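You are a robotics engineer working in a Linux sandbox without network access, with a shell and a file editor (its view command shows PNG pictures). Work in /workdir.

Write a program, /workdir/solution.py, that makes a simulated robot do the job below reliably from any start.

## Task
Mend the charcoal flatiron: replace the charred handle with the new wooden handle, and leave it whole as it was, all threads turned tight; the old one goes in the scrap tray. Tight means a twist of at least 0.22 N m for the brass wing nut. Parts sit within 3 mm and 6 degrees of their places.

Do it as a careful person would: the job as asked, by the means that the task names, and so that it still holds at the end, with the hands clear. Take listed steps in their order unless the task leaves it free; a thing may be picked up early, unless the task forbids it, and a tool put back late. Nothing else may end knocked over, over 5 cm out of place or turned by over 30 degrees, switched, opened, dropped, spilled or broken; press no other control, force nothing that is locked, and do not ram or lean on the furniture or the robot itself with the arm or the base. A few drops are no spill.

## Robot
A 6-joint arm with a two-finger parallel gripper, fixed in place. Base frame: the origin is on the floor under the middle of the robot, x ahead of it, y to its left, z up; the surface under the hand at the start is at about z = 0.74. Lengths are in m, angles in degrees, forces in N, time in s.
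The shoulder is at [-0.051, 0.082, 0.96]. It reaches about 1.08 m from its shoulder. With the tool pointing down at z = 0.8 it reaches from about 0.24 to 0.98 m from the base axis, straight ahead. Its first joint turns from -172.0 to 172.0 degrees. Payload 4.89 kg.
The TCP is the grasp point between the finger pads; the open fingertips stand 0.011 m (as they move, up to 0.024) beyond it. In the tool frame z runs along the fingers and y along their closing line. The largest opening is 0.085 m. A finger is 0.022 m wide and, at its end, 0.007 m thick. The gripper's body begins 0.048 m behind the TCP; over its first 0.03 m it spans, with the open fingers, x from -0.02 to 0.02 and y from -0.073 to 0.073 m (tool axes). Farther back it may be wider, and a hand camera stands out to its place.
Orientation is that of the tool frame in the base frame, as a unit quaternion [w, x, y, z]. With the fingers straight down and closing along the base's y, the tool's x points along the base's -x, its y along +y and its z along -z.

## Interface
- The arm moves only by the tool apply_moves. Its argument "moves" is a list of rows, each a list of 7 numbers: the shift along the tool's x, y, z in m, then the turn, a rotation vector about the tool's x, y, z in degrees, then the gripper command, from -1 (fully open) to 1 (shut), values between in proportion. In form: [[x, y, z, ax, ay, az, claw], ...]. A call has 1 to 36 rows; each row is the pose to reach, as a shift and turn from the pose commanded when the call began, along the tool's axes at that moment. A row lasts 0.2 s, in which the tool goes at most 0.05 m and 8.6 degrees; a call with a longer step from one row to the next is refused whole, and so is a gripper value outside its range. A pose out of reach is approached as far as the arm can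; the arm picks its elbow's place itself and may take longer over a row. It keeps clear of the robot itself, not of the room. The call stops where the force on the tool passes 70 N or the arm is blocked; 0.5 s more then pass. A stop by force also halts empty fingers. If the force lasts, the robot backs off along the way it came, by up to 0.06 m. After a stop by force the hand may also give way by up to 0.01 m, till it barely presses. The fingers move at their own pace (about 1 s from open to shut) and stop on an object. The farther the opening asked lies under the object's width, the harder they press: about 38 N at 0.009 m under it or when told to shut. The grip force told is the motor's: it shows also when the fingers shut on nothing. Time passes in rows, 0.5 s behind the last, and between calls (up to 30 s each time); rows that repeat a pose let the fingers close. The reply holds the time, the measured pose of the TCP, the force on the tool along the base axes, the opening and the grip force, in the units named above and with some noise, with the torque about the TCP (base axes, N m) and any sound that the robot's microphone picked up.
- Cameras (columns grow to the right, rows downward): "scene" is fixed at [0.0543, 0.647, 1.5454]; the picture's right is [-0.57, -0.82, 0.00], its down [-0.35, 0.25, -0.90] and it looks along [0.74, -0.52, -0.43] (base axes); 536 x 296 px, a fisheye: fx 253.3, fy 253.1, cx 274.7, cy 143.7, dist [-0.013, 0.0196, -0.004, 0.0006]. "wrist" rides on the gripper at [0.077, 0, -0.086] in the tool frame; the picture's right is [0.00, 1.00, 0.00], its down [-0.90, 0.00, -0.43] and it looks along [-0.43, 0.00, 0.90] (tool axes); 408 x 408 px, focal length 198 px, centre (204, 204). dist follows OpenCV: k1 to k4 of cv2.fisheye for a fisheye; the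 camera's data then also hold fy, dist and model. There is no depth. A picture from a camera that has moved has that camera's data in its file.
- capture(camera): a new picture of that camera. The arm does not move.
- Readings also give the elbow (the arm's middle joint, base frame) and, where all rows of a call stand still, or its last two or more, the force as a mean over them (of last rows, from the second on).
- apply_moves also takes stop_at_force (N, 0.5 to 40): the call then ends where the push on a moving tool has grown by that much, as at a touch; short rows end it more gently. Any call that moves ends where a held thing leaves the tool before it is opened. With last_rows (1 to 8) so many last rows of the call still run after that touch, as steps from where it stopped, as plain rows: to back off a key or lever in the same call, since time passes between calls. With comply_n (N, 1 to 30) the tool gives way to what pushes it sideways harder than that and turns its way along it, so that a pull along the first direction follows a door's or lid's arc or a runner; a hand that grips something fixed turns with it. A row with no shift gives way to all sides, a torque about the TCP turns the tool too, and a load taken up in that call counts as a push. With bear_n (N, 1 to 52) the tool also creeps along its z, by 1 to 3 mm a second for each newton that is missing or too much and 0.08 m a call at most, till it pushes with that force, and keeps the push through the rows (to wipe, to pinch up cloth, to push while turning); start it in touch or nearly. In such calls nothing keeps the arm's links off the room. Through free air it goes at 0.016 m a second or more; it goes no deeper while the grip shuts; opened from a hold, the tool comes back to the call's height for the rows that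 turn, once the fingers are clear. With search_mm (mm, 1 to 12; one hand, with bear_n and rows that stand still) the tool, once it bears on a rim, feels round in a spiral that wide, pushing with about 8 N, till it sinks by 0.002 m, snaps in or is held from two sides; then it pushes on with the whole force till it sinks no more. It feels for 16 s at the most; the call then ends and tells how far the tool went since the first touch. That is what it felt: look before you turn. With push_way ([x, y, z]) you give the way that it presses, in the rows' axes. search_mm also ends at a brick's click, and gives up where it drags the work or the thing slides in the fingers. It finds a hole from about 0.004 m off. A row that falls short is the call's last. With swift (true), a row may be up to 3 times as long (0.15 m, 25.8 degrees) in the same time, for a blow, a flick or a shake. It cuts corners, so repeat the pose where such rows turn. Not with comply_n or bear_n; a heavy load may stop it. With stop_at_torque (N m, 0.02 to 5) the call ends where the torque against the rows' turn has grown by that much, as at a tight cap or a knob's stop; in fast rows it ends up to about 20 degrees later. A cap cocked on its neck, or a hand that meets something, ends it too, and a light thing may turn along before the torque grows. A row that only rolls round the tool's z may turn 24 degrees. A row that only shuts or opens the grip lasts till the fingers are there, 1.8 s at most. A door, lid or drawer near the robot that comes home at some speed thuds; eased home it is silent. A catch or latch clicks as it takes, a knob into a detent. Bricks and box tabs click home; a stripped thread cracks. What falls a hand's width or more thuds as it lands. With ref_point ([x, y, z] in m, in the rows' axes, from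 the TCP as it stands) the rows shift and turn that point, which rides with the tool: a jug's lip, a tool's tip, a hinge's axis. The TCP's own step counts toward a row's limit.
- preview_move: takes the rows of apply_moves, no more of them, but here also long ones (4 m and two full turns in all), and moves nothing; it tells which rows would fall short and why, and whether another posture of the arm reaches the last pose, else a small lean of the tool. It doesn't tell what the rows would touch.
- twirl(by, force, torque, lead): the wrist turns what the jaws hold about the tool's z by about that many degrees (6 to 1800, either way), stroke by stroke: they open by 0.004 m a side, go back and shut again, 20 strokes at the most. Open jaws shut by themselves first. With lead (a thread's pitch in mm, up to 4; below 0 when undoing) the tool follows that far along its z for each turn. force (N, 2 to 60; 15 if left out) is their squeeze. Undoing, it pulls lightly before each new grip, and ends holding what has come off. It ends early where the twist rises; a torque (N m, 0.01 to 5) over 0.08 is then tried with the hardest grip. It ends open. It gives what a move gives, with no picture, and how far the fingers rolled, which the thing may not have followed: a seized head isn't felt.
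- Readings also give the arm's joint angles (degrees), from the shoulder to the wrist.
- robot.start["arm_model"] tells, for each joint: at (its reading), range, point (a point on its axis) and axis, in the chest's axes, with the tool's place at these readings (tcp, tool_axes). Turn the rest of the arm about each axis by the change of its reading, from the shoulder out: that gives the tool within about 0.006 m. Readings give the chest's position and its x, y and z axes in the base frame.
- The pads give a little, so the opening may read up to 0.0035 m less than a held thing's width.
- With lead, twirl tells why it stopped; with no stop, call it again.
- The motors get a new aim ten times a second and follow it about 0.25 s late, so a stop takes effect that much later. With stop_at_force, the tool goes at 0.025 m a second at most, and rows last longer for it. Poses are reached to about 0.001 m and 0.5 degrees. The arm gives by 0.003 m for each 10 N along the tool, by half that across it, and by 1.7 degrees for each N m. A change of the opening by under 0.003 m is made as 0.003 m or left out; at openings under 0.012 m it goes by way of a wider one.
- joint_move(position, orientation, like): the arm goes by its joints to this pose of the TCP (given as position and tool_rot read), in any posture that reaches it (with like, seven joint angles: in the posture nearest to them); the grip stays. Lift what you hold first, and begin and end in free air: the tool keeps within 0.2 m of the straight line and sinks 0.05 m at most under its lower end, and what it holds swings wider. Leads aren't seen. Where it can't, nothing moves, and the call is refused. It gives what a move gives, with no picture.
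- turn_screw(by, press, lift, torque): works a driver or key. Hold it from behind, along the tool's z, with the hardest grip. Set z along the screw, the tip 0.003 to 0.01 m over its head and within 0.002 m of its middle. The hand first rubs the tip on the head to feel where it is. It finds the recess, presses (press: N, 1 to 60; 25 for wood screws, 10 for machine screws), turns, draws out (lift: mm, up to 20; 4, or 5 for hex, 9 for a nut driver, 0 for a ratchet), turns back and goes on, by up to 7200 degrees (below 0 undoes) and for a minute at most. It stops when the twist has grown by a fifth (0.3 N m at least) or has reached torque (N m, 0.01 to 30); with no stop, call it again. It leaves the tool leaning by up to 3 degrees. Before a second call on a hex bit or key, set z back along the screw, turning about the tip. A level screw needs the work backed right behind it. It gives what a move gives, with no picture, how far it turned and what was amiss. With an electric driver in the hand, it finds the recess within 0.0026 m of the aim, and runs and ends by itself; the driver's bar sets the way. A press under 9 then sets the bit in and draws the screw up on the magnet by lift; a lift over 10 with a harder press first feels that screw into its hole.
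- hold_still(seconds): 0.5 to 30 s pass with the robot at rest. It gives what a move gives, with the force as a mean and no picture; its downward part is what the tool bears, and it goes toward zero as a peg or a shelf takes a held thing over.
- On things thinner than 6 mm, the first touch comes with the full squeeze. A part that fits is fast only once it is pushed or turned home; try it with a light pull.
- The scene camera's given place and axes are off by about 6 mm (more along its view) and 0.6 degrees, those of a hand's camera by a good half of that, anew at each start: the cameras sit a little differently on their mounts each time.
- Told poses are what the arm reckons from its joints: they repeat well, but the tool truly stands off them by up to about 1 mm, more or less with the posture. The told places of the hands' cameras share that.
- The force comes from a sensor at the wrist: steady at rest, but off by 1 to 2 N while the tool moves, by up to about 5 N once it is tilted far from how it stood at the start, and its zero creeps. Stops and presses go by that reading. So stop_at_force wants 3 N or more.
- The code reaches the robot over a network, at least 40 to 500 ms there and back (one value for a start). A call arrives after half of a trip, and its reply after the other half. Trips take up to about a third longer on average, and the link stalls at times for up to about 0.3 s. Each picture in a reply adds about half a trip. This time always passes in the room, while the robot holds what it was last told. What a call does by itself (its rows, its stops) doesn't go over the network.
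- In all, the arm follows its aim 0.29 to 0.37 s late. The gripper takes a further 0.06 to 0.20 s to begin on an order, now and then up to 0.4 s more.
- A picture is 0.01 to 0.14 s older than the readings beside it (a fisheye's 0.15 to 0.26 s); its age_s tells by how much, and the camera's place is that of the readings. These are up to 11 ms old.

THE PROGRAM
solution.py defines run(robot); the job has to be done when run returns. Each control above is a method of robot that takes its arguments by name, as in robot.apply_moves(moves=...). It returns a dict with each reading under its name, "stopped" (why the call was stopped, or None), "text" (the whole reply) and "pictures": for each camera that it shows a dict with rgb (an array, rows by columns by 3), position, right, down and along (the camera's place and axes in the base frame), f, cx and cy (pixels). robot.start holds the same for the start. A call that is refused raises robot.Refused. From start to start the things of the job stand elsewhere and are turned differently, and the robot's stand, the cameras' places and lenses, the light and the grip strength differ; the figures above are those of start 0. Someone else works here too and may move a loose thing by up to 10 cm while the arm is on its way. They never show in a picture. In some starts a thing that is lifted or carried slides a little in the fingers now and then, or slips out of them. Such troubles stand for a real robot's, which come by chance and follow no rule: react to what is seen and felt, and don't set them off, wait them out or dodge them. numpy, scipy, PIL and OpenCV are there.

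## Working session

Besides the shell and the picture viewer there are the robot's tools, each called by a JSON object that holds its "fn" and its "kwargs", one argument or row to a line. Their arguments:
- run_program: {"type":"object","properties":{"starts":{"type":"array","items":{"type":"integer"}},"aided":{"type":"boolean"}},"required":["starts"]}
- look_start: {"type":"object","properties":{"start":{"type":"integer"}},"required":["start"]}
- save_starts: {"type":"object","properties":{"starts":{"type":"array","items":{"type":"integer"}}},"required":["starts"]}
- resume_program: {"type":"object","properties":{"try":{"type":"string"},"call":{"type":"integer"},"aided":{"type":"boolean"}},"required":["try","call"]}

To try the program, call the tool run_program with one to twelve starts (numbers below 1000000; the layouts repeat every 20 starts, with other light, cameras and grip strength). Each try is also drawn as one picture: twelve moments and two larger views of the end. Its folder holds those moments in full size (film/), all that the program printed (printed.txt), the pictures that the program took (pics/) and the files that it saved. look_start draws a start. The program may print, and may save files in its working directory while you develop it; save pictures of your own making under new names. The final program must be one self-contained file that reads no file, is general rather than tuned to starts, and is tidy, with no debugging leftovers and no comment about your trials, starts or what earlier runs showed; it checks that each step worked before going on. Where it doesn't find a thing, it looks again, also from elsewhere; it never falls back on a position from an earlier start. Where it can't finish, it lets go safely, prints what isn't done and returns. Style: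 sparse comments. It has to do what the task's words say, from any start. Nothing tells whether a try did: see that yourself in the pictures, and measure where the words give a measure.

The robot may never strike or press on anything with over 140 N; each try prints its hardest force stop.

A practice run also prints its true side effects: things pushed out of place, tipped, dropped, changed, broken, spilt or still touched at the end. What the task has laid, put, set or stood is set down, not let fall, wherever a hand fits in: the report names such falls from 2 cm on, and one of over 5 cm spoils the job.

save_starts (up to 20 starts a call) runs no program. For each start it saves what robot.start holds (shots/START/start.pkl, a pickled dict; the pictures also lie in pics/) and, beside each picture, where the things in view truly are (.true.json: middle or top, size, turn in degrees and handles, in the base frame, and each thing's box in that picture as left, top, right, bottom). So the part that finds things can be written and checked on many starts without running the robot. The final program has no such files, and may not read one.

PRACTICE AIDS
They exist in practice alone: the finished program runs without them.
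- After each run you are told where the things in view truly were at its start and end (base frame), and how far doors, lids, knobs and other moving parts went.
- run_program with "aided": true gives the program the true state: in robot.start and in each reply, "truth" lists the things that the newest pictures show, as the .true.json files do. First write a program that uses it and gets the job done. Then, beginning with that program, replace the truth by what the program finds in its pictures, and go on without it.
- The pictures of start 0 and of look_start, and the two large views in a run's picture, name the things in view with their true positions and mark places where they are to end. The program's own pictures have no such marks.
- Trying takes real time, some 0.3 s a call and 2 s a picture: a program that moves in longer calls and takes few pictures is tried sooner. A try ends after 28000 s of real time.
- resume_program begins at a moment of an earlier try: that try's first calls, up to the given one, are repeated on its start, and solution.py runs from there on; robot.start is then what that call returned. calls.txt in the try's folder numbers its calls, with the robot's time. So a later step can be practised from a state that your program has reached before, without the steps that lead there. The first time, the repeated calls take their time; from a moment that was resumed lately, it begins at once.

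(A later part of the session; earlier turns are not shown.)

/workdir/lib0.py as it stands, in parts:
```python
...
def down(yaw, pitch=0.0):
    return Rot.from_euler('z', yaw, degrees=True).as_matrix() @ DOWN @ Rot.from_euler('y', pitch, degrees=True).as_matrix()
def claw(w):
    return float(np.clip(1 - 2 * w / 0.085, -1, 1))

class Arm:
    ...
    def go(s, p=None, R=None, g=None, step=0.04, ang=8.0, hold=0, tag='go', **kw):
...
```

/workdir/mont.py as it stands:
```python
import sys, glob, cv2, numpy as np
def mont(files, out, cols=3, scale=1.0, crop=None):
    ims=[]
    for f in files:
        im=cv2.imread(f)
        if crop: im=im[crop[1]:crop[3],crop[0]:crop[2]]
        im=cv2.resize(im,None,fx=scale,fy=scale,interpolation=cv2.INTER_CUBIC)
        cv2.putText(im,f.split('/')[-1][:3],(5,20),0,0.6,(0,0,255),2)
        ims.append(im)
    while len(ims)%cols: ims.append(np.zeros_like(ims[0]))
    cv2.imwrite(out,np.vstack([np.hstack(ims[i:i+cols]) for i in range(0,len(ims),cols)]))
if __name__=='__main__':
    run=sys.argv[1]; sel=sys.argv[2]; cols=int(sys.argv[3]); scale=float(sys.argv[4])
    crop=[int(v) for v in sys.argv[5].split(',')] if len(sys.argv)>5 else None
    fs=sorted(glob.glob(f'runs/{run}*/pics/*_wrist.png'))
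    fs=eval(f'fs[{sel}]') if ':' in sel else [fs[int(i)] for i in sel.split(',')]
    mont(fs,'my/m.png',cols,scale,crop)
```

```bash
cd /workdir; cat runs/005*/printed.txt | cut -c1-190; python3 mont.py 005 1: 3 2 100,130,308,338
```

```text
go t 1.8 p [0.2494, 0.5705, 0.9996] q [0.0, 0.001, 1.0, -0.002] F [-0.2, -0.3, 0.7] M [0.05, -0.03, 0.01] o 0.0852 0.0 j [58.8, 15.8, 0.0, 93.1, 108.7, 90.1, 58.9] stop None
pre t 4.8 p [0.2493, 0.5702, 0.7846] q [0.0, 0.001, 1.0, -0.001] F [0.0, -0.2, 0.9] M [0.03, 0.0, 0.01] o 0.0852 0.0 j [58.8, 32.1, 0.0, 106.3, 138.4, 90.0, 58.8] stop None
touch t 10.7 p [0.2495, 0.5708, 0.7633] q [0.0, 0.001, 1.0, -0.001] F [-0.3, -0.3, 1.3] M [0.05, -0.03, 0.02] o 0.0852 0.0 j [58.8, 34.5, 0.0, 106.7, 141.1, 90.0, 58.8] stop stopped in row 2
still t 12.0 p [0.2495, 0.5708, 0.7633] q [0.0, 0.001, 1.0, -0.001] F [-0.4, -0.3, 0.9] M [0.05, -0.05, 0.02] o 0.0852 0.1 j [58.8, 34.5, 0.0, 106.7, 141.1, 90.0, 58.8] stop None
pre t 14.1 p [0.2502, 0.5696, 0.7844] q [0.001, 0.001, 1.0, 0.0] F [-0.3, -0.3, 0.1] M [0.05, -0.05, -0.02] o 0.0447 0.2 j [58.7, 32.1, 0.0, 106.5, 138.6, 90.0, 58.7] stop None
touch t 17.8 p [0.2505, 0.5701, 0.774] q [0.0, 0.001, 1.0, 0.0] F [-0.3, 0.1, 0.8] M [0.0, -0.03, 0.01] o 0.0447 0.1 j [58.7, 33.2, 0.0, 106.6, 139.8, 90.0, 58.7] stop stopped in row 15: the
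still t 19.1 p [0.2504, 0.5701, 0.774] q [0.001, 0.001, 1.0, 0.0] F [-0.3, -0.1, 0.4] M [0.02, -0.03, 0.02] o 0.0447 0.1 j [58.7, 33.2, 0.0, 106.6, 139.9, 90.0, 58.7] stop None
pre t 21.1 p [0.2496, 0.5689, 0.785] q [0.0, -0.003, 1.0, 0.0] F [0.0, -0.3, -0.2] M [0.04, 0.02, -0.02] o 0.0276 0.1 j [58.7, 31.9, 0.0, 106.6, 138.6, 90.0, 58.2] stop None
touch t 24.2 p [0.2501, 0.5696, 0.7759] q [0.0, -0.003, 1.0, 0.0] F [-0.1, -0.1, 0.9] M [0.01, -0.02, 0.01] o 0.0276 0.0 j [58.7, 33.0, 0.0, 106.6, 139.6, 90.0, 58.2] stop stopped in row 12:
still t 25.5 p [0.2501, 0.5696, 0.7759] q [0.001, -0.003, 1.0, 0.0] F [-0.5, -0.3, 0.5] M [0.03, -0.05, 0.01] o 0.0276 0.0 j [58.7, 33.0, 0.0, 106.7, 139.7, 90.0, 58.2] stop None
pre t 27.6 p [0.2493, 0.5701, 0.7853] q [0.0, 0.001, 1.0, 0.0] F [-0.3, -0.1, 0.2] M [0.01, -0.04, -0.03] o 0.0156 0.0 j [58.7, 32.0, 0.0, 106.4, 138.5, 90.0, 58.8] stop None
touch t 30.8 p [0.2496, 0.5704, 0.7766] q [0.0, 0.001, 1.0, 0.0] F [-0.1, -0.7, 1.0] M [0.09, -0.01, 0.01] o 0.0156 0.1 j [58.7, 33.0, 0.0, 106.5, 139.5, 90.0, 58.8] stop stopped in row 12: 
still t 32.1 p [0.2496, 0.5704, 0.7766] q [0.001, 0.001, 1.0, 0.0] F [-0.1, -0.9, 0.9] M [0.14, 0.01, 0.01] o 0.0156 0.0 j [58.7, 33.0, 0.0, 106.6, 139.6, 90.0, 58.8] stop None
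go t 34.0 p [0.2498, 0.5688, 0.9705] q [0.001, 0.001, 1.0, 0.001] F [0.1, -0.4, 0.2] M [0.04, 0.02, -0.02] o 0.0156 0.0 j [58.7, 17.0, 0.0, 96.2, 113.3, 90.0, 58.7] stop None
go t 35.6 p [0.3579, 0.6541, 0.9498] q [-0.001, 0.001, 1.0, -0.001] F [-0.4, -0.2, 0.7] M [0.02, -0.05, 0.0] o 0.0297 0.1 j [54.8, 33.4, 0.0, 74.8, 108.1, 90.0, 54.9] stop None
go t 37.9 p [0.3577, 0.6541, 0.9145] q [0.0, 0.001, 1.0, 0.0] F [-0.2, -0.6, 1.2] M [0.08, -0.02, 0.0] o 0.0297 0.1 j [54.8, 35.1, 0.0, 77.7, 112.8, 90.0, 54.9] stop None
     brass wing nut [0.358, 0.655, 0.897] 0.0 0 [0.888, 0.907]
     brass wing nut [0.494, 0.655, 0.897] 0.0 0 [0.888, 0.907]
     charcoal flatiron [0.413, 0.655, 0.823] 0.0 0 [0.752, 0.895]
shut t 40.7 p [0.3577, 0.6546, 0.9146] q [0.001, 0.001, 1.0, 0.001] F [-0.3, 1.9, 1.6] M [0.11, -0.05, 0.02] o 0.0156 37.8 j [54.8, 35.1, 0.0, 77.6, 112.8, 90.0, 54.9] stop None
still t 42.4 p [0.3577, 0.6546, 0.9146] q [0.001, 0.001, 1.0, 0.001] F [-0.4, 2.1, 1.6] M [0.07, -0.05, 0.01] o 0.0156 37.7 j [54.8, 35.1, 0.0, 77.6, 112.9, 90.0, 54.9] stop None
     brass wing nut [0.358, 0.655, 0.897] 0.0 0 [0.888, 0.907]
     brass wing nut [0.494, 0.655, 0.897] 0.0 0 [0.888, 0.907]
     charcoal flatiron [0.413, 0.655, 0.823] 0.0 0 [0.752, 0.895]
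turn t 44.5 p [0.3579, 0.6545, 0.9151] q [0.001, -0.132, 0.991, 0.002] F [-0.8, -0.1, 3.8] M [-0.02, -0.07, 0.03] o 0.0147 37.8 j [54.8, 35.0, 0.0, 77.6, 112.8, 89.9, 39.6] stop None
turn t 46.4 p [0.358, 0.6545, 0.9154] q [0.0, -0.256, 0.967, 0.002] F [-0.8, -0.8, 3.1] M [0.16, -0.08, -0.1] o 0.0141 37.6 j [54.7, 35.0, 0.0, 77.6, 112.9, 89.8, 25.0] stop None
turn t 48.5 p [0.358, 0.6545, 0.9155] q [0.0, -0.383, 0.924, 0.003] F [-0.4, -0.5, 3.2] M [0.07, -0.04, -0.04] o 0.0141 37.3 j [54.7, 35.0, 0.0, 77.6, 112.8, 89.8, 9.7] stop None
turn t 50.3 p [0.358, 0.6545, 0.9155] q [0.001, -0.499, 0.866, 0.002] F [-0.3, -0.8, 3.5] M [0.09, -0.03, -0.05] o 0.0141 37.5 j [54.7, 35.0, 0.0, 77.6, 112.7, 89.7, -5.2] stop None
turn t 52.4 p [0.358, 0.6545, 0.9156] q [0.0, -0.61, 0.793, 0.003] F [-0.8, -0.5, 5.7] M [0.0, -0.06, -0.04] o 0.0141 37.4 j [54.7, 35.0, 0.0, 77.5, 112.7, 89.7, -20.4] stop None
turn t 54.2 p [0.3579, 0.6545, 0.9156] q [0.001, -0.706, 0.708, 0.003] F [-0.4, -1.2, 5.4] M [0.09, -0.01, -0.03] o 0.0141 37.8 j [54.7, 35.0, 0.0, 77.5, 112.7, 89.7, -35.1] stop None
turn t 56.3 p [0.358, 0.6545, 0.916] q [0.0, 0.793, -0.609, -0.001] F [-0.4, -1.4, 5.0] M [0.12, 0.0, -0.03] o 0.0141 37.7 j [54.8, 35.1, 0.0, 77.5, 112.6, 89.9, -50.2] stop None
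turn t 58.2 p [0.3579, 0.6545, 0.916] q [-0.001, 0.867, -0.499, -0.002] F [-0.3, -0.5, 5.3] M [0.0, 0.01, -0.03] o 0.0141 37.7 j [54.7, 35.1, 0.0, 77.5, 112.6, 89.8, -65.5] stop None
turn t 60.2 p [0.3579, 0.6544, 0.9161] q [-0.001, 0.924, -0.383, -0.002] F [-0.4, -0.8, 5.6] M [0.05, 0.0, -0.04] o 0.0141 37.5 j [54.7, 35.1, 0.0, 77.5, 112.6, 89.8, -80.2] stop None
turn t 62.3 p [0.3579, 0.6544, 0.9161] q [-0.001, 0.966, -0.258, -0.002] F [-0.7, -0.7, 5.2] M [0.02, -0.03, -0.04] o 0.0141 37.5 j [54.7, 35.1, 0.0, 77.4, 112.5, 89.7, -95.4] stop None
turn t 64.2 p [0.358, 0.6544, 0.9162] q [0.0, 0.991, -0.132, -0.003] F [-0.6, -0.6, 5.3] M [0.0, -0.03, -0.04] o 0.0141 38.1 j [54.7, 35.1, 0.0, 77.3, 112.4, 89.7, -110.1] stop None
turn t 66.2 p [0.3579, 0.6543, 0.9162] q [-0.002, 1.0, -0.001, -0.001] F [-0.3, -0.6, 5.1] M [0.02, 0.03, -0.04] o 0.0141 37.7 j [54.7, 35.0, 0.0, 77.6, 112.7, 89.8, -125.2] stop None
     brass wing nut [0.358, 0.655, 0.898] 157.0 0 [0.888, 0.907]
     brass wing nut [0.494, 0.655, 0.897] 0.0 0 [0.888, 0.907]
     charcoal flatiron [0.413, 0.655, 0.823] 0.0 0 [0.752, 0.895]
```

View /workdir/my/m.png

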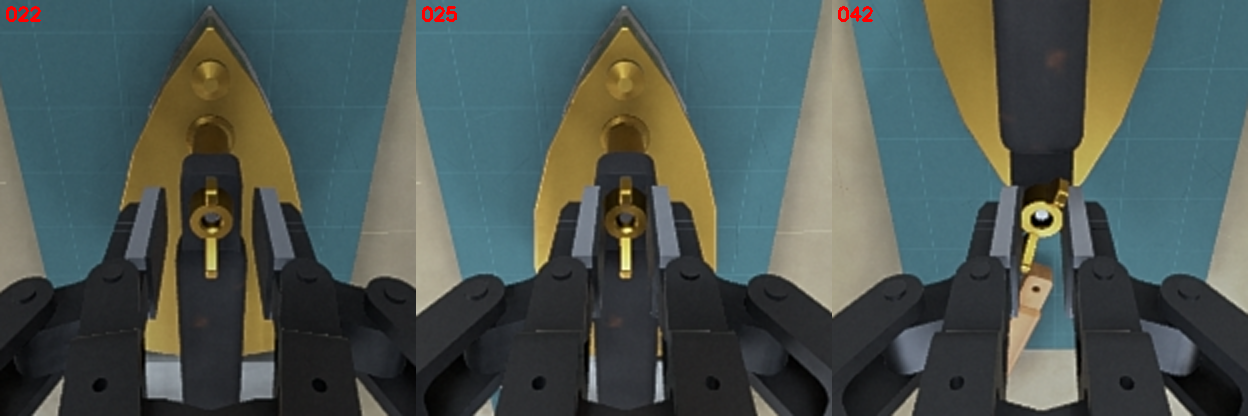

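```bash
cd /workdir; cat runs/005*/calls.txt | tr '\n' ';'; cat lib0.py > solution.py; cat >> solution.py <<'EOF'

def run(robot):
    a = Arm(robot)
    shots = []
    def shot():
        r = robot.capture(camera='wrist')
        shots.append(dict(a.last, pictures=r['pictures'], truth=r.get('truth')))
        for t in r['truth']:
            if 'nut' in t['name'] or 'iron' in t['name']: print('    ', t['name'], t['centre'], t['yaw'], t['tilt'], t['foot_top_z'])
    a.go([0.358, 0.655, 0.97], down(90), g=claw(0.05))
    a.go([0.358, 0.655, 0.9175], down(90), step=0.01, hold=3)
    shot()
    for k in range(8):
        r = robot.twirl(by=-360, force=20, lead=-1.0)
        print(r['text']); a.last = r
        shot()
    pickle.dump(shots, open('shots.pkl', 'wb'))
EOF
```

```text
1 1.8 s apply_moves;2 4.8 s apply_moves;3 10.7 s apply_moves;4 12.0 s hold_still;5 14.1 s apply_moves;6 17.8 s apply_moves;7 19.1 s hold_still;8 21.1 s apply_moves;9 24.2 s apply_moves;10 25.5 s hold_still;11 27.6 s apply_moves;12 30.8 s apply_moves;13 32.1 s hold_still;14 34.0 s apply_moves;15 35.6 s apply_moves;16 37.9 s apply_moves;17 38.1 s capture;18 40.7 s apply_moves;19 42.4 s hold_still;20 42.6 s capture;21 44.5 s apply_moves;22 46.4 s apply_moves;23 48.5 s apply_moves;24 50.3 s apply_moves;25 52.4 s apply_moves;26 54.2 s apply_moves;27 56.3 s apply_moves;28 58.2 s apply_moves;29 60.2 s apply_moves;30 62.3 s apply_moves;31 64.2 s apply_moves;32 66.2 s apply_moves;33 66.4 s capture;
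```

{"fn": "run_program", "kwargs": {
  "starts": [0],
  "aided": true
}}

```text
start 0: the program ran to its end; ended at 283 s after 19 calls; force stops 0; side effects: none; picture: runs/006_start0/film.png
truly, at the start (base frame, m): new wooden handle middle [0.13, 0.685, 0.762], turned 159.0 degrees; brass wing nut middle [0.358, 0.655, 0.897], turned 0.0 degrees; brass wing nut middle [0.494, 0.655, 0.897], turned 0.0 degrees; charred handle middle [0.426, 0.655, 0.882], turned 0.0 degrees; scrap top [0.655, 0.65, 0.756], turned 0.0 degrees; charcoal flatiron middle [0.413, 0.655, 0.823], turned 0.0 degrees
truly, at the end (base frame, m): new wooden handle middle [0.13, 0.685, 0.762], turned 159.0 degrees; brass wing nut middle [0.358, 0.655, 0.903], turned 118.0 degrees; charred handle middle [0.426, 0.655, 0.882], turned 0.0 degrees; charcoal flatiron middle [0.413, 0.655, 0.823], turned 0.0 degrees; teal work board middle [0.42, 0.645, 0.746], turned 0.0 degrees; scrap tray middle [0.655, 0.65, 0.764], turned 0.0 degrees
705, 0.709, 0.01]
contact_force: [0.0, -0.7, 0.5]
mean force: [-0.03, -0.58, 0.43]
moment: [0.1, 0.02, -0.01]
opening: 0.0531
grip_force: 0.0
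joint angles: [54.3, 35.1, 0.0, 75.9, 109.9, 88.7, -35.4]
elbow: [0.1969, 0.2021, 1.308]
chest position: [0.0, -0.0002, 0.96]
chest axes: [[1.0, 0.0, 0.0], [0.0, 1.0, 0.0], [0.0, 0.0, 1.0]]
fingers rolled: -360.0
strokes: 4
     brass wing nut [0.358, 0.655, 0.902] -2.0 0 [0.893, 0.912]
     brass wing nut [0.494, 0.655, 0.897] 0.0 0 [0.888, 0.907]
     charcoal flatiron [0.413, 0.655, 0.823] 0.0 0 [0.752, 0.895]
t: 246.2
position: [0.3587, 0.6546, 0.9253]
tool_rot: [-0.015, -0.706, 0.708, 0.016]
contact_force: [-0.3, -0.5, 0.6]
mean force: [-0.17, -0.43, 0.52]
moment: [0.07, -0.04, -0.02]
opening: 0.0525
grip_force: 0.1
joint angles: [54.0, 35.1, 0.0, 75.4, 109.1, 88.0, -35.8]
elbow: [0.1979, 0.2021, 1.308]
chest position: [0.0, -0.0002, 0.96]
chest axes: [[1.0, 0.0, 0.0], [0.0, 1.0, 0.0], [0.0, 0.0, 1.0]]
fingers rolled: -360.0
strokes: 4
     brass wing nut [0.358, 0.655, 0.903] -2.0 0 [0.894, 0.913]
     brass wing nut [0.494, 0.655, 0.897] 0.0 0 [0.888, 0.907]
     charcoal flatiron [0.413, 0.655, 0.823] 0.0 0 [0.752, 0.895]
t: 255.3
position: [0.3589, 0.6542, 0.9312]
tool_rot: [-0.008, 0.966, 0.258, -0.021]
contact_force: [0.3, -0.6, -0.5]
moment: [0.07, 0.05, -0.04]
opening: 0.0357
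grip_force: 37.6
joint angles: [53.9, 34.7, 0.0, 75.4, 108.8, 87.8, -155.9]
elbow: [0.197, 0.2001, 1.3101]
chest position: [0.0, -0.0002, 0.96]
chest axes: [[1.0, 0.0, 0.0], [0.0, 1.0, 0.0], [0.0, 0.0, 1.0]]
fingers rolled: -120.0
strokes: 2
stopped: it has come off its thread and is still held
     brass wing nut [0.358, 0.655, 0.909] 118.0 4 [0.898, 0.92]
     brass wing nut [0.494, 0.655, 0.897] 0.0 0 [0.888, 0.907]
     charcoal flatiron [0.413, 0.655, 0.823] 0.0 0 [0.752, 0.895]
t: 282.6
position: [0.3595, 0.6535, 0.9362]
tool_rot: [-0.018, -0.316, 0.948, 0.005]
contact_force: [-0.1, -0.4, -0.2]
mean force: [-0.16, -0.47, -0.08]
moment: [0.06, -0.01, -0.02]
opening: 0.0
grip_force: 31.0
joint angles: [54.1, 34.5, 0.0, 74.8, 107.9, 88.4, 17.1]
elbow: [0.196, 0.1988, 1.3099]
chest position: [0.0, -0.0002, 0.96]
chest axes: [[1.0, 0.0, 0.0], [0.0, 1.0, 0.0], [0.0, 0.0, 1.0]]
fingers rolled: -8.0
strokes: 1
stopped: the grip shut on nothing
     brass wing nut [0.358, 0.655, 0.903] 118.0 0 [0.894, 0.913]
     brass wing nut [0.494, 0.655, 0.897] 0.0 0 [0.888, 0.907]
     charcoal flatiron [0.413, 0.655, 0.823] 0.0 0 [0.752, 0.895]
```

```bash
cd /workdir; cat runs/006*/printed.txt | grep -v -e chest -e elbow -e 'joints allow' -e 0.494 -e flatiron | cut -c1-250; python3 mont.py 006 1: 5 1.5 100,130,308,338
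```

```text
go t 3.2 p [0.3573, 0.6556, 0.9704] q [-0.001, -0.707, 0.707, -0.001] F [0.0, -1.0, 0.9] M [0.15, -0.01, 0.01] o 0.0504 0.1 j [54.9, 32.8, 0.0, 72.7, 105.4, 90.0, -35.1] stop None
go t 5.8 p [0.3576, 0.6555, 0.918] q [-0.001, -0.706, 0.708, -0.001] F [0.0, -0.3, 1.3] M [0.05, 0.01, 0.0] o 0.0504 0.1 j [54.9, 35.1, 0.0, 77.0, 112.1, 90.0, -35.0] stop None
     brass wing nut [0.358, 0.655, 0.897] 0.0 0 [0.888, 0.907]
t: 45.3
position: [0.3579, 0.6548, 0.9202]
tool_rot: [-0.001, 0.708, -0.706, -0.003]
contact_force: [-0.3, -0.1, -0.1]
mean force: [-0.37, -0.22, 0.04]
moment: [0.02, -0.04, -0.01]
opening: 0.0537
grip_force: 0.0
joint angles: [54.7, 34.8, 0.0, 77.3, 112.2, 89.7, -35.5]
fingers rolled: -360.0
strokes: 4
     brass wing nut [0.358, 0.655, 0.898] 0.0 0 [0.889, 0.908]
t: 85.2
position: [0.3582, 0.6543, 0.9216]
tool_rot: [0.004, 0.709, -0.705, -0.006]
contact_force: [-0.2, 0.1, 0.4]
mean force: [-0.19, 0.05, 0.38]
moment: [-0.02, -0.04, -0.02]
opening: 0.0537
grip_force: 0.1
joint angles: [54.5, 34.8, 0.0, 76.8, 111.3, 89.2, -35.8]
fingers rolled: -360.0
strokes: 4
     brass wing nut [0.358, 0.655, 0.899] 0.0 0 [0.89, 0.909]
t: 125.4
position: [0.3581, 0.6546, 0.9228]
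tool_rot: [0.006, 0.708, -0.706, -0.007]
contact_force: [-0.1, -0.1, 0.7]
mean force: [-0.21, -0.02, 0.62]
moment: [0.01, -0.02, -0.01]
opening: 0.0537
grip_force: 0.0
joint angles: [54.5, 34.9, 0.0, 76.5, 110.9, 89.1, -35.6]
fingers rolled: -360.0
strokes: 4
     brass wing nut [0.358, 0.655, 0.9] -1.0 0 [0.891, 0.91]
t: 165.0
position: [0.3583, 0.6545, 0.9231]
tool_rot: [-0.009, -0.706, 0.708, 0.007]
contact_force: [-0.2, -0.9, 0.5]
mean force: [-0.06, -0.8, 0.55]
moment: [0.12, -0.02, -0.01]
opening: 0.0531
grip_force: 0.0
joint angles: [54.4, 35.0, 0.0, 76.2, 110.4, 89.0, -35.5]
fingers rolled: -360.0
strokes: 4
     brass wing nut [0.358, 0.655, 0.901] -1.0 0 [0.892, 0.911]
t: 204.8
position: [0.3584, 0.6544, 0.9239]
tool_rot: [-0.011, -0.705, 0.709, 0.01]
contact_force: [0.0, -0.7, 0.5]
mean force: [-0.03, -0.58, 0.43]
moment: [0.1, 0.02, -0.01]
opening: 0.0531
grip_force: 0.0
joint angles: [54.3, 35.1, 0.0, 75.9, 109.9, 88.7, -35.4]
fingers rolled: -360.0
strokes: 4
     brass wing nut [0.358, 0.655, 0.902] -2.0 0 [0.893, 0.912]
t: 246.2
position: [0.3587, 0.6546, 0.9253]
tool_rot: [-0.015, -0.706, 0.708, 0.016]
contact_force: [-0.3, -0.5, 0.6]
mean force: [-0.17, -0.43, 0.52]
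moment: [0.07, -0.04, -0.02]
opening: 0.0525
grip_force: 0.1
joint angles: [54.0, 35.1, 0.0, 75.4, 109.1, 88.0, -35.8]
fingers rolled: -360.0
strokes: 4
     brass wing nut [0.358, 0.655, 0.903] -2.0 0 [0.894, 0.913]
t: 255.3
position: [0.3589, 0.6542, 0.9312]
tool_rot: [-0.008, 0.966, 0.258, -0.021]
contact_force: [0.3, -0.6, -0.5]
moment: [0.07, 0.05, -0.04]
opening: 0.0357
grip_force: 37.6
joint angles: [53.9, 34.7, 0.0, 75.4, 108.8, 87.8, -155.9]
fingers rolled: -120.0
strokes: 2
stopped: it has come off its thread and is still held
     brass wing nut [0.358, 0.655, 0.909] 118.0 4 [0.898, 0.92]
t: 282.6
position: [0.3595, 0.6535, 0.9362]
tool_rot: [-0.018, -0.316, 0.948, 0.005]
contact_force: [-0.1, -0.4, -0.2]
mean force: [-0.16, -0.47, -0.08]
moment: [0.06, -0.01, -0.02]
opening: 0.0
grip_force: 31.0
joint angles: [54.1, 34.5, 0.0, 74.8, 107.9, 88.4, 17.1]
fingers rolled: -8.0
strokes: 1
stopped: the grip shut on nothing
     brass wing nut [0.358, 0.655, 0.903] 118.0 0 [0.894, 0.913]
```

View /workdir/my/m.png

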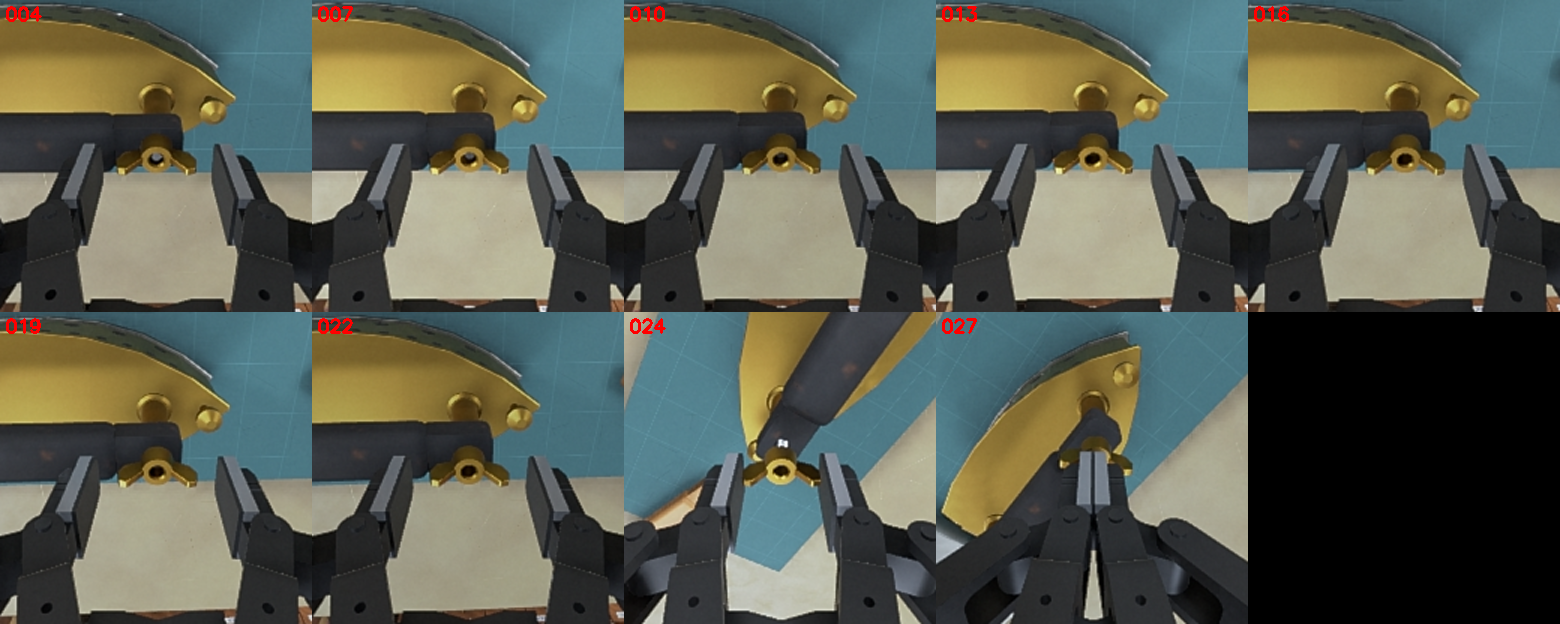

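```bash
cd /workdir; cat > lib1.py <<'EOF'
import numpy as np, pickle, cv2
from scipy.spatial.transform import Rotation as Rot

def quat_R(q):
    return Rot.from_quat([q[1], q[2], q[3], q[0]]).as_matrix()
DOWN = np.diag([-1.0, 1.0, -1.0])
UP = np.array([0, 0, 1.0])
def down(yaw, pitch=0.0):
    return Rot.from_euler('z', yaw, degrees=True).as_matrix() @ DOWN @ Rot.from_euler('y', pitch, degrees=True).as_matrix()
def claw(w):
    return float(np.clip(1 - 2 * w / 0.085, -1, 1))

class Arm:
    def __init__(s, robot):
        s.r = robot; s.last = robot.start
        s.g = claw(s.last['opening']) if s.last['grip_force'] < 10 else 1.0
        s.shots = []
    @property
    def p(s): return np.array(s.last['position'])
    @property
    def R(s): return quat_R(s.last['tool_rot'])
    @property
    def F(s): return np.array(s.last.get('mean force', s.last['contact_force']))
    def note(s, tag, r):
        s.last = r
        R = s.R
        extra = [l for l in r['text'].split('\n') if l.split(':')[0] not in ('t','position','tool_rot','contact_force','moment','opening','grip_force','joint angles','elbow','chest position','chest axes','mean force',"joints allow a turn about the tool's z of")]
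        print(f"{tag:6s} t{r['t']:.1f} p{r['position']} yaw{np.degrees(np.arctan2(-R[0,1],R[1,1])):.1f} lean({np.degrees(R[0,2]):.1f},{np.degrees(R[1,2]):.1f}) F{np.round(s.F,1)} Mz{r['moment'][2]} o{r['opening']} g{r['grip_force']} j7 {r['joint angles'][6]}", *extra)
        return r
    def rows(s, rows, tag='rows', **kw):
        r = s.r.apply_moves(moves=[[float(v) for v in row] for row in rows], **kw)
        s.g = rows[-1][6]
        return s.note(tag, r)
    def go(s, p=None, R=None, g=None, step=0.04, ang=8.0, hold=0, tag='go', **kw):
        p = s.p if p is None else np.array(p, float); R = s.R if R is None else R
        g = s.g if g is None else g
        d = s.R.T @ (p - s.p); rv = np.degrees(Rot.from_matrix(s.R.T @ R).as_rotvec())
        n = int(max(1, np.ceil(np.linalg.norm(d) / step), np.ceil(np.linalg.norm(rv) / ang)))
        if n + hold > 36:
            mid = s.R @ Rot.from_rotvec(np.radians(rv / 2)).as_matrix()
            r = s.go((p + s.p) / 2, mid, g, step, ang, **kw)
            if r['stopped']: return r
            return s.go(p, R, g, step, ang, hold, tag, **kw)
        return s.rows([[*(d * min(k, n) / n), *(rv * min(k, n) / n), g] for k in range(1, n + 1 + hold)], tag, **kw)
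    def fine(s, p, R, **kw):
        s.go(p, R, hold=2, **kw)
        for _ in range(3):
            if np.linalg.norm(s.p - p) < 0.00025: break
            s.go(p, R, hold=2, tag='fine')
    def jaws(s, g, hold=2):
        return s.rows([[0, 0, 0, 0, 0, 0, g]] * (1 + hold), 'jaws')
    def shot(s, *names):
        r = s.r.capture(camera='wrist')
        s.shots.append(dict(s.last, pictures=r['pictures'], truth=r.get('truth')))
        for t in r.get('truth', []):
            if any(n in t['name'] for n in names): print('    ', t['name'], t['centre'], t['yaw'], t['tilt'], t['foot_top_z'])
        return r.get('truth')
    def save(s):
        pickle.dump(s.shots, open('shots.pkl', 'wb'))
EOF
cat lib1.py > solution.py; cat >> solution.py <<'EOF'

def unscrew(a, xy, yaw0):
    a.go([*xy, 0.96], down(yaw0), g=claw(0.048))
    a.fine(np.array([*xy, 0.9175]), down(yaw0), step=0.02)
    a.shot('nut')
    a.jaws(claw(0.026))
    S, O = claw(0.026), claw(0.047)
    for k in range(16):
        rows = []
        if k:
            rows += [[0, 0, 0.002, 0, 0, 0, S], [0, 0, 0.002, 0, 0, 0, O]]
            rows += [[0, 0, 0.002, 0, 0, 22.5 * i, O] for i in range(1, 9)]
            rows += [[0, 0, 0.002, 0, 0, 180, O]] * 1 + [[0, 0, 0.002, 0, 0, 180, S]]
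            z, b = 0.002, 180
        else:
            z, b = 0, 0
        rows += [[0, 0, z - 0.001, 0, 0, b, S]]
        rows += [[0, 0, z - 0.001, 0, 0, b - 22.5 * i, S] for i in range(1, 9)]
        rows += [[0, 0, z - 0.0025, 0, 0, b - 180, S]] * 4
        a.rows(rows, f'st{k}')
        if k in (0, 5, 11): a.shot('nut')
        if a.F[2] > -2 and k > 2: break
    a.shot('nut')
    a.go(a.p + 0.02 * UP, step=0.005)
    a.shot('nut')

def run(robot):
    a = Arm(robot)
    a.go([0.358, 0.655, 1.0], down(-20))
    unscrew(a, (0.358, 0.655), -90 + 0.01)
    a.go([0.33, 0.55, 0.95], down(90))
    a.go([0.33, 0.55, 0.795], down(90), hold=1)
    a.go([0.33, 0.55, 0.770], down(90), step=0.002, stop_at_force=3)
    a.shot('nut')
    a.jaws(claw(0.05))
    a.shot('nut')
    a.go([0.33, 0.55, 0.96], down(90))
    a.go([0.45, 0.6, 0.98], down(0))
    unscrew(a, (0.494, 0.655), -90)
    a.go([0.45, 0.55, 0.95], down(90))
    a.go([0.45, 0.55, 0.795], down(90), hold=1)
    a.go([0.45, 0.55, 0.770], down(90), step=0.002, stop_at_force=3)
    a.jaws(claw(0.05))
    a.shot('nut')
    a.go([0.45, 0.55, 0.96], down(90))
    a.shot('nut')
    a.go([0.426, 0.655, 0.95], down(90)); a.shot()
    a.go([0.426, 0.655, 0.95], down(0)); a.shot()
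    a.save()
EOF
```

```text
(no output)
```

{"fn": "run_program", "kwargs": {
  "starts": [0],
  "aided": true
}}

```text
start 0: the program ran to its end; ended at 114 s after 50 calls; force stops 0; side effects: none; picture: runs/007_start0/film.png
truly, at the start (base frame, m): new wooden handle middle [0.13, 0.685, 0.762], turned 159.0 degrees; brass wing nut middle [0.358, 0.655, 0.897], turned 0.0 degrees; brass wing nut middle [0.494, 0.655, 0.897], turned 0.0 degrees; charred handle middle [0.426, 0.655, 0.882], turned 0.0 degrees; scrap top [0.655, 0.65, 0.756], turned 0.0 degrees; charcoal flatiron middle [0.413, 0.655, 0.823], turned 0.0 degrees
truly, at the end (base frame, m): new wooden handle middle [0.13, 0.685, 0.762], turned 159.0 degrees; brass wing nut middle [0.357, 0.655, 0.899], turned 0.0 degrees; brass wing nut middle [0.493, 0.656, 0.899], turned 3.0 degrees; charred handle middle [0.426, 0.655, 0.882], turned 0.0 degrees; charcoal flatiron middle [0.412, 0.656, 0.823], turned 0.0 degrees; teal work board middle [0.42, 0.645, 0.746], turned 0.0 degrees; scrap tray middle [0.655, 0.65, 0.764], turned 0.0 degrees
3, 0.9175] yaw-90.2 lean(-0.1,-0.2) F[-0.6 -0.4  0.1] Mz0.01 o0.0471 g0.1 j7 136.8
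     brass wing nut [0.356, 0.656, 0.899] 0.0 0 [0.89, 0.909]
     brass wing nut [0.492, 0.655, 0.897] 0.0 0 [0.888, 0.907]
jaws   t67.7 p[0.4919, 0.6555, 0.9178] yaw-90.0 lean(-0.6,0.0) F[-4.4 -1.2  1.2] Mz0.01 o0.0357 g29.9 j7 136.7
st0    t71.2 p[0.492, 0.6547, 0.918] yaw89.9 lean(-0.5,-0.2) F[-5.4 -3.5 -2.6] Mz-0.03 o0.0357 g30.0 j7 -43.2
     brass wing nut [0.356, 0.656, 0.899] 0.0 0 [0.89, 0.909]
     brass wing nut [0.492, 0.655, 0.898] 179.0 0 [0.888, 0.907]
st1    t78.8 p[0.4922, 0.6542, 0.9181] yaw89.9 lean(-0.6,-0.1) F[-5.3 -3.9 -1.8] Mz-0.03 o0.0357 g37.4 j7 -43.3
st2    t86.7 p[0.4926, 0.6546, 0.9189] yaw90.1 lean(-0.6,-0.3) F[-3.7 -3.2 -0.7] Mz0.02 o0.0357 g37.3 j7 -43.5
st3    t93.8 p[0.4923, 0.6546, 0.9198] yaw90.0 lean(-0.5,-0.2) F[-4.2 -3.8 -2. ] Mz-0.04 o0.036 g30.5 j7 -43.4
     brass wing nut [0.356, 0.656, 0.899] 0.0 0 [0.89, 0.909]
     brass wing nut [0.492, 0.655, 0.899] -3.0 0 [0.89, 0.909]
go     t96.1 p[0.4941, 0.6552, 0.9422] yaw90.1 lean(-0.2,0.2) F[ 0.2 -0.5  0.5] Mz-0.02 o0.0264 g0.0 j7 -43.5 stopped in row 5: the held thing left the tool; the commanded pose is now the measured one
     brass wing nut [0.357, 0.655, 0.899] 0.0 0 [0.89, 0.909]
     brass wing nut [0.493, 0.656, 0.899] 3.0 0 [0.89, 0.909]
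go     t97.9 p[0.4499, 0.5498, 0.9495] yaw90.2 lean(-0.0,0.3) F[-0.2 -0.7  0.8] Mz-0.02 o0.0264 g0.1 j7 -47.0
go     t99.8 p[0.4506, 0.5498, 0.7949] yaw90.2 lean(0.2,-0.2) F[ 0.1 -0.8  0.9] Mz0.0 o0.0264 g0.1 j7 -46.8
go     t102.9 p[0.45, 0.5499, 0.7762] yaw89.6 lean(0.1,-0.2) F[-0.9 -0.2  1. ] Mz-0.01 o0.0264 g0.2 j7 -46.3 stopped in row 12: the force on the tool changed by as much as was asked; the commanded pose now lies on the row's line, as far along as the tool got
jaws   t104.8 p[0.45, 0.5499, 0.7762] yaw89.6 lean(0.1,-0.2) F[-0.8 -0.4  0.7] Mz0.0 o0.0504 g0.1 j7 -46.3
     brass wing nut [0.357, 0.655, 0.899] 0.0 0 [0.89, 0.909]
     brass wing nut [0.493, 0.656, 0.899] 3.0 0 [0.89, 0.909]
go     t106.9 p[0.4503, 0.5493, 0.96] yaw90.2 lean(-0.1,0.2) F[ 0.  -0.5 -0.4] Mz-0.02 o0.0504 g0.1 j7 -47.0
     brass wing nut [0.357, 0.655, 0.899] 0.0 0 [0.89, 0.909]
     brass wing nut [0.493, 0.656, 0.899] 3.0 0 [0.89, 0.909]
go     t109.6 p[0.4271, 0.6543, 0.95] yaw90.2 lean(-0.2,-0.0) F[ 0.7 -0.2  0.2] Mz-0.01 o0.0504 g0.0 j7 -39.7
go     t114.1 p[0.4252, 0.6553, 0.9497] yaw-0.0 lean(0.0,0.0) F[ 0.  -0.6  0.4] Mz-0.01 o0.0504 g0.0 j7 50.6
```

```bash
cd /workdir; cat runs/007*/printed.txt | cut -c1-220; python3 mont.py 007 1: 6 1.2 84,110,324,330
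```

```text
go     t2.0 p[0.3579, 0.6557, 1.0] yaw-20.0 lean(0.0,0.1) F[ 0.3 -0.1  0.6] Mz0.01 o0.0852 g0.1 j7 74.8
go     t4.6 p[0.3576, 0.6549, 0.96] yaw-89.8 lean(0.0,0.0) F[ 0.4 -0.6  1. ] Mz0.01 o0.0483 g0.1 j7 144.8
go     t6.5 p[0.3582, 0.6543, 0.9179] yaw-89.8 lean(0.0,-0.2) F[-0.1 -0.6  0.7] Mz0.01 o0.0483 g0.0 j7 144.6
fine   t8.0 p[0.358, 0.6556, 0.9172] yaw-90.3 lean(-0.0,-0.2) F[ 0.  -0.6  0.4] Mz0.0 o0.0483 g0.0 j7 145.2
fine   t9.4 p[0.3573, 0.6545, 0.9172] yaw-89.8 lean(0.0,-0.2) F[-0.2 -0.6  0.9] Mz0.0 o0.0483 g0.1 j7 144.7
fine   t10.9 p[0.3587, 0.6553, 0.9183] yaw-89.8 lean(-0.1,0.6) F[-0.2 -0.6  0.1] Mz0.01 o0.0483 g0.2 j7 144.4
     brass wing nut [0.358, 0.655, 0.897] 0.0 0 [0.888, 0.907]
     brass wing nut [0.494, 0.655, 0.897] 0.0 0 [0.888, 0.907]
jaws   t13.3 p[0.3579, 0.655, 0.9185] yaw-89.8 lean(-0.2,0.6) F[-2.5 -0.5  0.9] Mz-0.01 o0.0357 g29.8 j7 144.4
st0    t16.7 p[0.3581, 0.654, 0.9188] yaw90.2 lean(-0.3,0.2) F[-1.5 -2.3 -2.7] Mz-0.03 o0.0357 g31.0 j7 -35.6
     brass wing nut [0.358, 0.655, 0.898] 180.0 0 [0.888, 0.907]
     brass wing nut [0.494, 0.655, 0.897] 0.0 0 [0.888, 0.907]
st1    t24.1 p[0.3582, 0.654, 0.9192] yaw90.3 lean(-0.2,0.4) F[-2.  -2.5 -1.1] Mz-0.04 o0.0357 g30.5 j7 -35.7
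st2    t32.0 p[0.3582, 0.6543, 0.9194] yaw89.8 lean(-0.2,0.3) F[-2.1 -2.4 -1.8] Mz-0.01 o0.0357 g37.6 j7 -35.2
st3    t39.1 p[0.3582, 0.6541, 0.9202] yaw90.2 lean(-0.2,0.4) F[-1.9 -2.3 -1.4] Mz-0.04 o0.0357 g30.6 j7 -35.5
     brass wing nut [0.358, 0.655, 0.899] 0.0 0 [0.89, 0.909]
     brass wing nut [0.494, 0.655, 0.897] 0.0 0 [0.888, 0.907]
go     t41.3 p[0.3587, 0.6557, 0.9435] yaw89.8 lean(0.0,0.8) F[ 0.2 -0.5  0.4] Mz-0.01 o0.0264 g0.0 j7 -35.2 stopped in row 5: the held thing left the tool; the commanded pose is now the measured one
     brass wing nut [0.356, 0.656, 0.899] 0.0 0 [0.89, 0.909]
     brass wing nut [0.492, 0.655, 0.897] 0.0 0 [0.888, 0.907]
go     t43.1 p[0.3297, 0.5496, 0.9503] yaw89.8 lean(0.1,0.2) F[ 0.  -0.4  0.6] Mz-0.01 o0.0264 g0.0 j7 -38.6
go     t44.9 p[0.3296, 0.5494, 0.7943] yaw90.3 lean(-0.1,-0.2) F[ 0.  -0.5  1. ] Mz0.02 o0.0264 g0.0 j7 -39.1
go     t48.1 p[0.3302, 0.5503, 0.7761] yaw89.8 lean(-0.1,-0.2) F[-1.  -0.1  1.5] Mz0.02 o0.0264 g0.1 j7 -38.6 stopped in row 12: the force on the tool changed by as much as was asked; the commanded pose now lies on the r
     brass wing nut [0.356, 0.656, 0.899] 0.0 0 [0.89, 0.909]
     brass wing nut [0.492, 0.655, 0.897] 0.0 0 [0.888, 0.907]
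jaws   t50.5 p[0.3302, 0.5503, 0.7761] yaw89.8 lean(-0.1,-0.2) F[-1.  -0.2  1. ] Mz0.02 o0.0504 g0.2 j7 -38.6
     brass wing nut [0.356, 0.656, 0.899] 0.0 0 [0.89, 0.909]
     brass wing nut [0.492, 0.655, 0.897] 0.0 0 [0.888, 0.907]
go     t52.7 p[0.3295, 0.5492, 0.9603] yaw89.8 lean(0.2,-0.0) F[-0.7 -0.4  0. ] Mz-0.01 o0.0504 g0.1 j7 -38.6
go     t56.0 p[0.4499, 0.6003, 0.9798] yaw0.2 lean(-0.0,0.2) F[-0.5 -0.8  0.4] Mz0.0 o0.0504 g0.1 j7 46.0
go     t59.3 p[0.4947, 0.6551, 0.9592] yaw-90.2 lean(-0.2,-0.3) F[-0.8 -0.5  0.8] Mz0.0 o0.0477 g0.1 j7 136.9
go     t61.2 p[0.4937, 0.6554, 0.9185] yaw-90.2 lean(0.2,0.2) F[ 0.2 -0.8  0.3] Mz0.01 o0.0471 g0.0 j7 136.8
fine   t62.6 p[0.4939, 0.6554, 0.9174] yaw-89.6 lean(0.2,0.2) F[-0.4 -0.7  0.5] Mz0.01 o0.0471 g0.1 j7 136.3
fine   t64.1 p[0.494, 0.6539, 0.9174] yaw-90.2 lean(-0.1,-0.2) F[-0.2 -0.3  0.6] Mz0.0 o0.0477 g0.0 j7 136.8
fine   t65.6 p[0.494, 0.6553, 0.9175] yaw-90.2 lean(-0.1,-0.2) F[-0.6 -0.4  0.1] Mz0.01 o0.0471 g0.1 j7 136.8
     brass wing nut [0.356, 0.656, 0.899] 0.0 0 [0.89, 0.909]
     brass wing nut [0.492, 0.655, 0.897] 0.0 0 [0.888, 0.907]
jaws   t67.7 p[0.4919, 0.6555, 0.9178] yaw-90.0 lean(-0.6,0.0) F[-4.4 -1.2  1.2] Mz0.01 o0.0357 g29.9 j7 136.7
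st0    t71.2 p[0.492, 0.6547, 0.918] yaw89.9 lean(-0.5,-0.2) F[-5.4 -3.5 -2.6] Mz-0.03 o0.0357 g30.0 j7 -43.2
     brass wing nut [0.356, 0.656, 0.899] 0.0 0 [0.89, 0.909]
     brass wing nut [0.492, 0.655, 0.898] 179.0 0 [0.888, 0.907]
st1    t78.8 p[0.4922, 0.6542, 0.9181] yaw89.9 lean(-0.6,-0.1) F[-5.3 -3.9 -1.8] Mz-0.03 o0.0357 g37.4 j7 -43.3
st2    t86.7 p[0.4926, 0.6546, 0.9189] yaw90.1 lean(-0.6,-0.3) F[-3.7 -3.2 -0.7] Mz0.02 o0.0357 g37.3 j7 -43.5
st3    t93.8 p[0.4923, 0.6546, 0.9198] yaw90.0 lean(-0.5,-0.2) F[-4.2 -3.8 -2. ] Mz-0.04 o0.036 g30.5 j7 -43.4
     brass wing nut [0.356, 0.656, 0.899] 0.0 0 [0.89, 0.909]
     brass wing nut [0.492, 0.655, 0.899] -3.0 0 [0.89, 0.909]
go     t96.1 p[0.4941, 0.6552, 0.9422] yaw90.1 lean(-0.2,0.2) F[ 0.2 -0.5  0.5] Mz-0.02 o0.0264 g0.0 j7 -43.5 stopped in row 5: the held thing left the tool; the commanded pose is now the measured one
     brass wing nut [0.357, 0.655, 0.899] 0.0 0 [0.89, 0.909]
     brass wing nut [0.493, 0.656, 0.899] 3.0 0 [0.89, 0.909]
go     t97.9 p[0.4499, 0.5498, 0.9495] yaw90.2 lean(-0.0,0.3) F[-0.2 -0.7  0.8] Mz-0.02 o0.0264 g0.1 j7 -47.0
go     t99.8 p[0.4506, 0.5498, 0.7949] yaw90.2 lean(0.2,-0.2) F[ 0.1 -0.8  0.9] Mz0.0 o0.0264 g0.1 j7 -46.8
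go     t102.9 p[0.45, 0.5499, 0.7762] yaw89.6 lean(0.1,-0.2) F[-0.9 -0.2  1. ] Mz-0.01 o0.0264 g0.2 j7 -46.3 stopped in row 12: the force on the tool changed by as much as was asked; the commanded pose now lies on the ro
jaws   t104.8 p[0.45, 0.5499, 0.7762] yaw89.6 lean(0.1,-0.2) F[-0.8 -0.4  0.7] Mz0.0 o0.0504 g0.1 j7 -46.3
     brass wing nut [0.357, 0.655, 0.899] 0.0 0 [0.89, 0.909]
     brass wing nut [0.493, 0.656, 0.899] 3.0 0 [0.89, 0.909]
go     t106.9 p[0.4503, 0.5493, 0.96] yaw90.2 lean(-0.1,0.2) F[ 0.  -0.5 -0.4] Mz-0.02 o0.0504 g0.1 j7 -47.0
     brass wing nut [0.357, 0.655, 0.899] 0.0 0 [0.89, 0.909]
     brass wing nut [0.493, 0.656, 0.899] 3.0 0 [0.89, 0.909]
go     t109.6 p[0.4271, 0.6543, 0.95] yaw90.2 lean(-0.2,-0.0) F[ 0.7 -0.2  0.2] Mz-0.01 o0.0504 g0.0 j7 -39.7
go     t114.1 p[0.4252, 0.6553, 0.9497] yaw-0.0 lean(0.0,0.0) F[ 0.  -0.6  0.4] Mz-0.01 o0.0504 g0.0 j7 50.6
```

View /workdir/my/m.png

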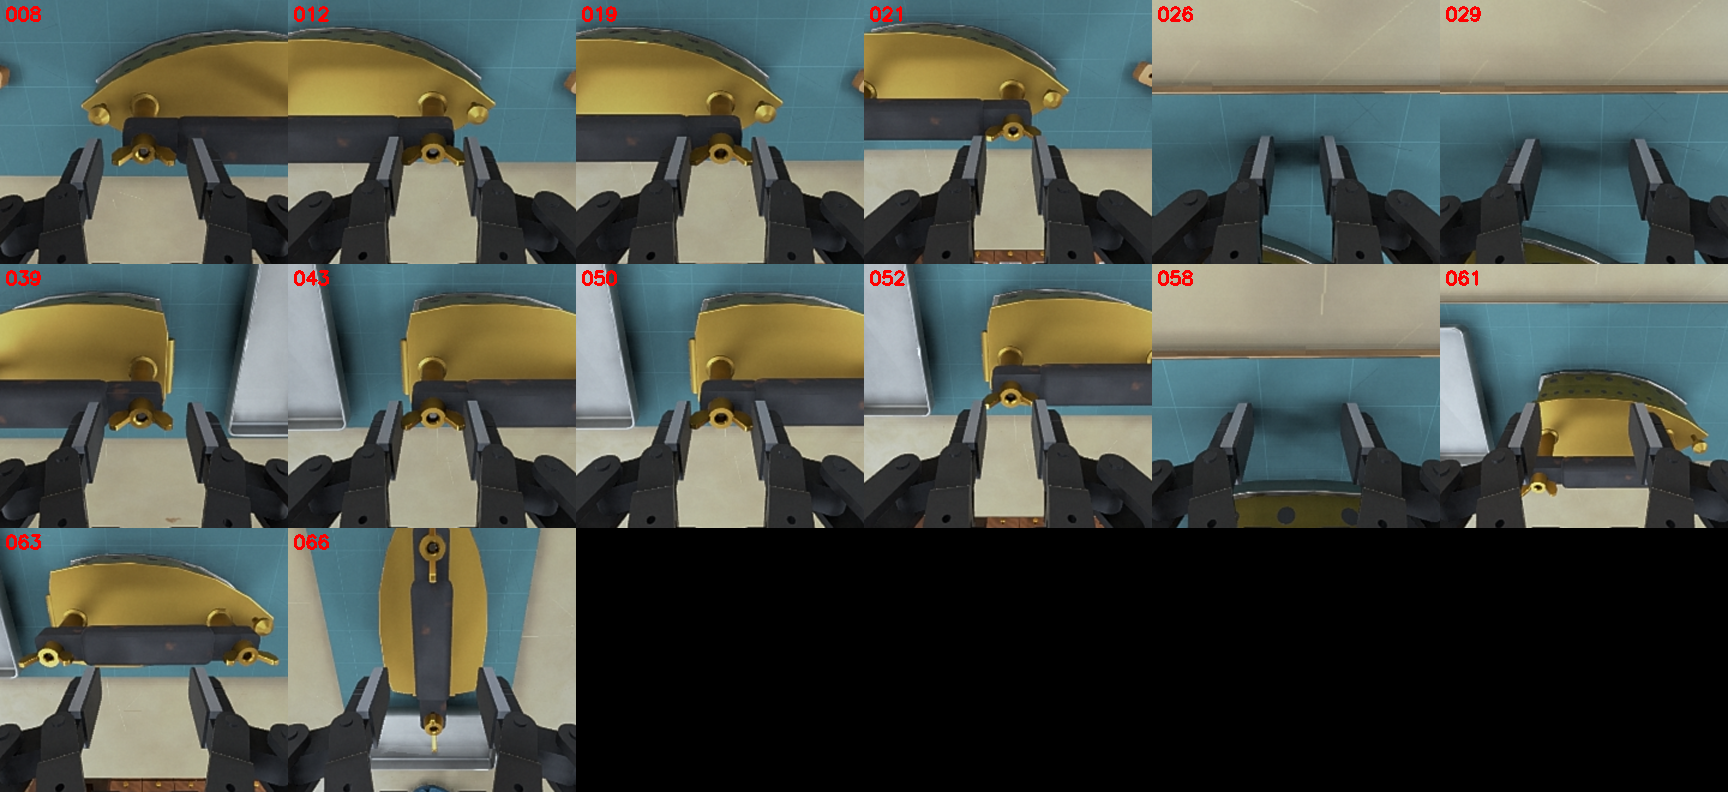

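```bash
cd /workdir; cat lib1.py > solution.py; cat >> solution.py <<'EOF'

def run(robot):
    a = Arm(robot)
    h = [t for t in robot.start['truth'] if t['name'] == 'charred handle'][0]
    c = np.array(h['centre']); c[2] = 0.96
    a.go([*a.p[:2], 1.03], down(0))
    a.go(c + 0.05 * UP, down(0))
    a.go(c, down(0))
    cmd = a.p.copy()
    def rel(d, n=1, tag='rel'):
        nonlocal cmd
        p0 = a.p
        cmd = cmd + DOWN @ d
        r = robot.apply_moves(moves=[[*map(float, np.array(d) * k / n), 0, 0, 0, -1] for k in range(1, n + 1)]); a.last = r
        print(tag, np.round(DOWN @ d * 1000, 1), 'moved', np.round((a.p - p0) * 1000, 1), 'err', np.round((a.p - cmd) * 1000, 1), r['joint angles'])
    rel([0, 0, 0], 3); rel([0, 0, 0], 8)
    for _ in range(5): rel([0.0002, 0, 0])
    for _ in range(5): rel([-0.0002, 0, 0])
    rel([0, 0, 0], 3)
    for _ in range(2): rel([0, 0.001, 0], 4); rel([0, -0.001, 0], 4)
    for _ in range(3): rel([0, 0, 0.005], 1)
    for _ in range(3): rel([0, 0, -0.005], 5)
    for _ in range(3): rel([0, 0, 0.005], 5)
EOF
```

```text
(no output)
```

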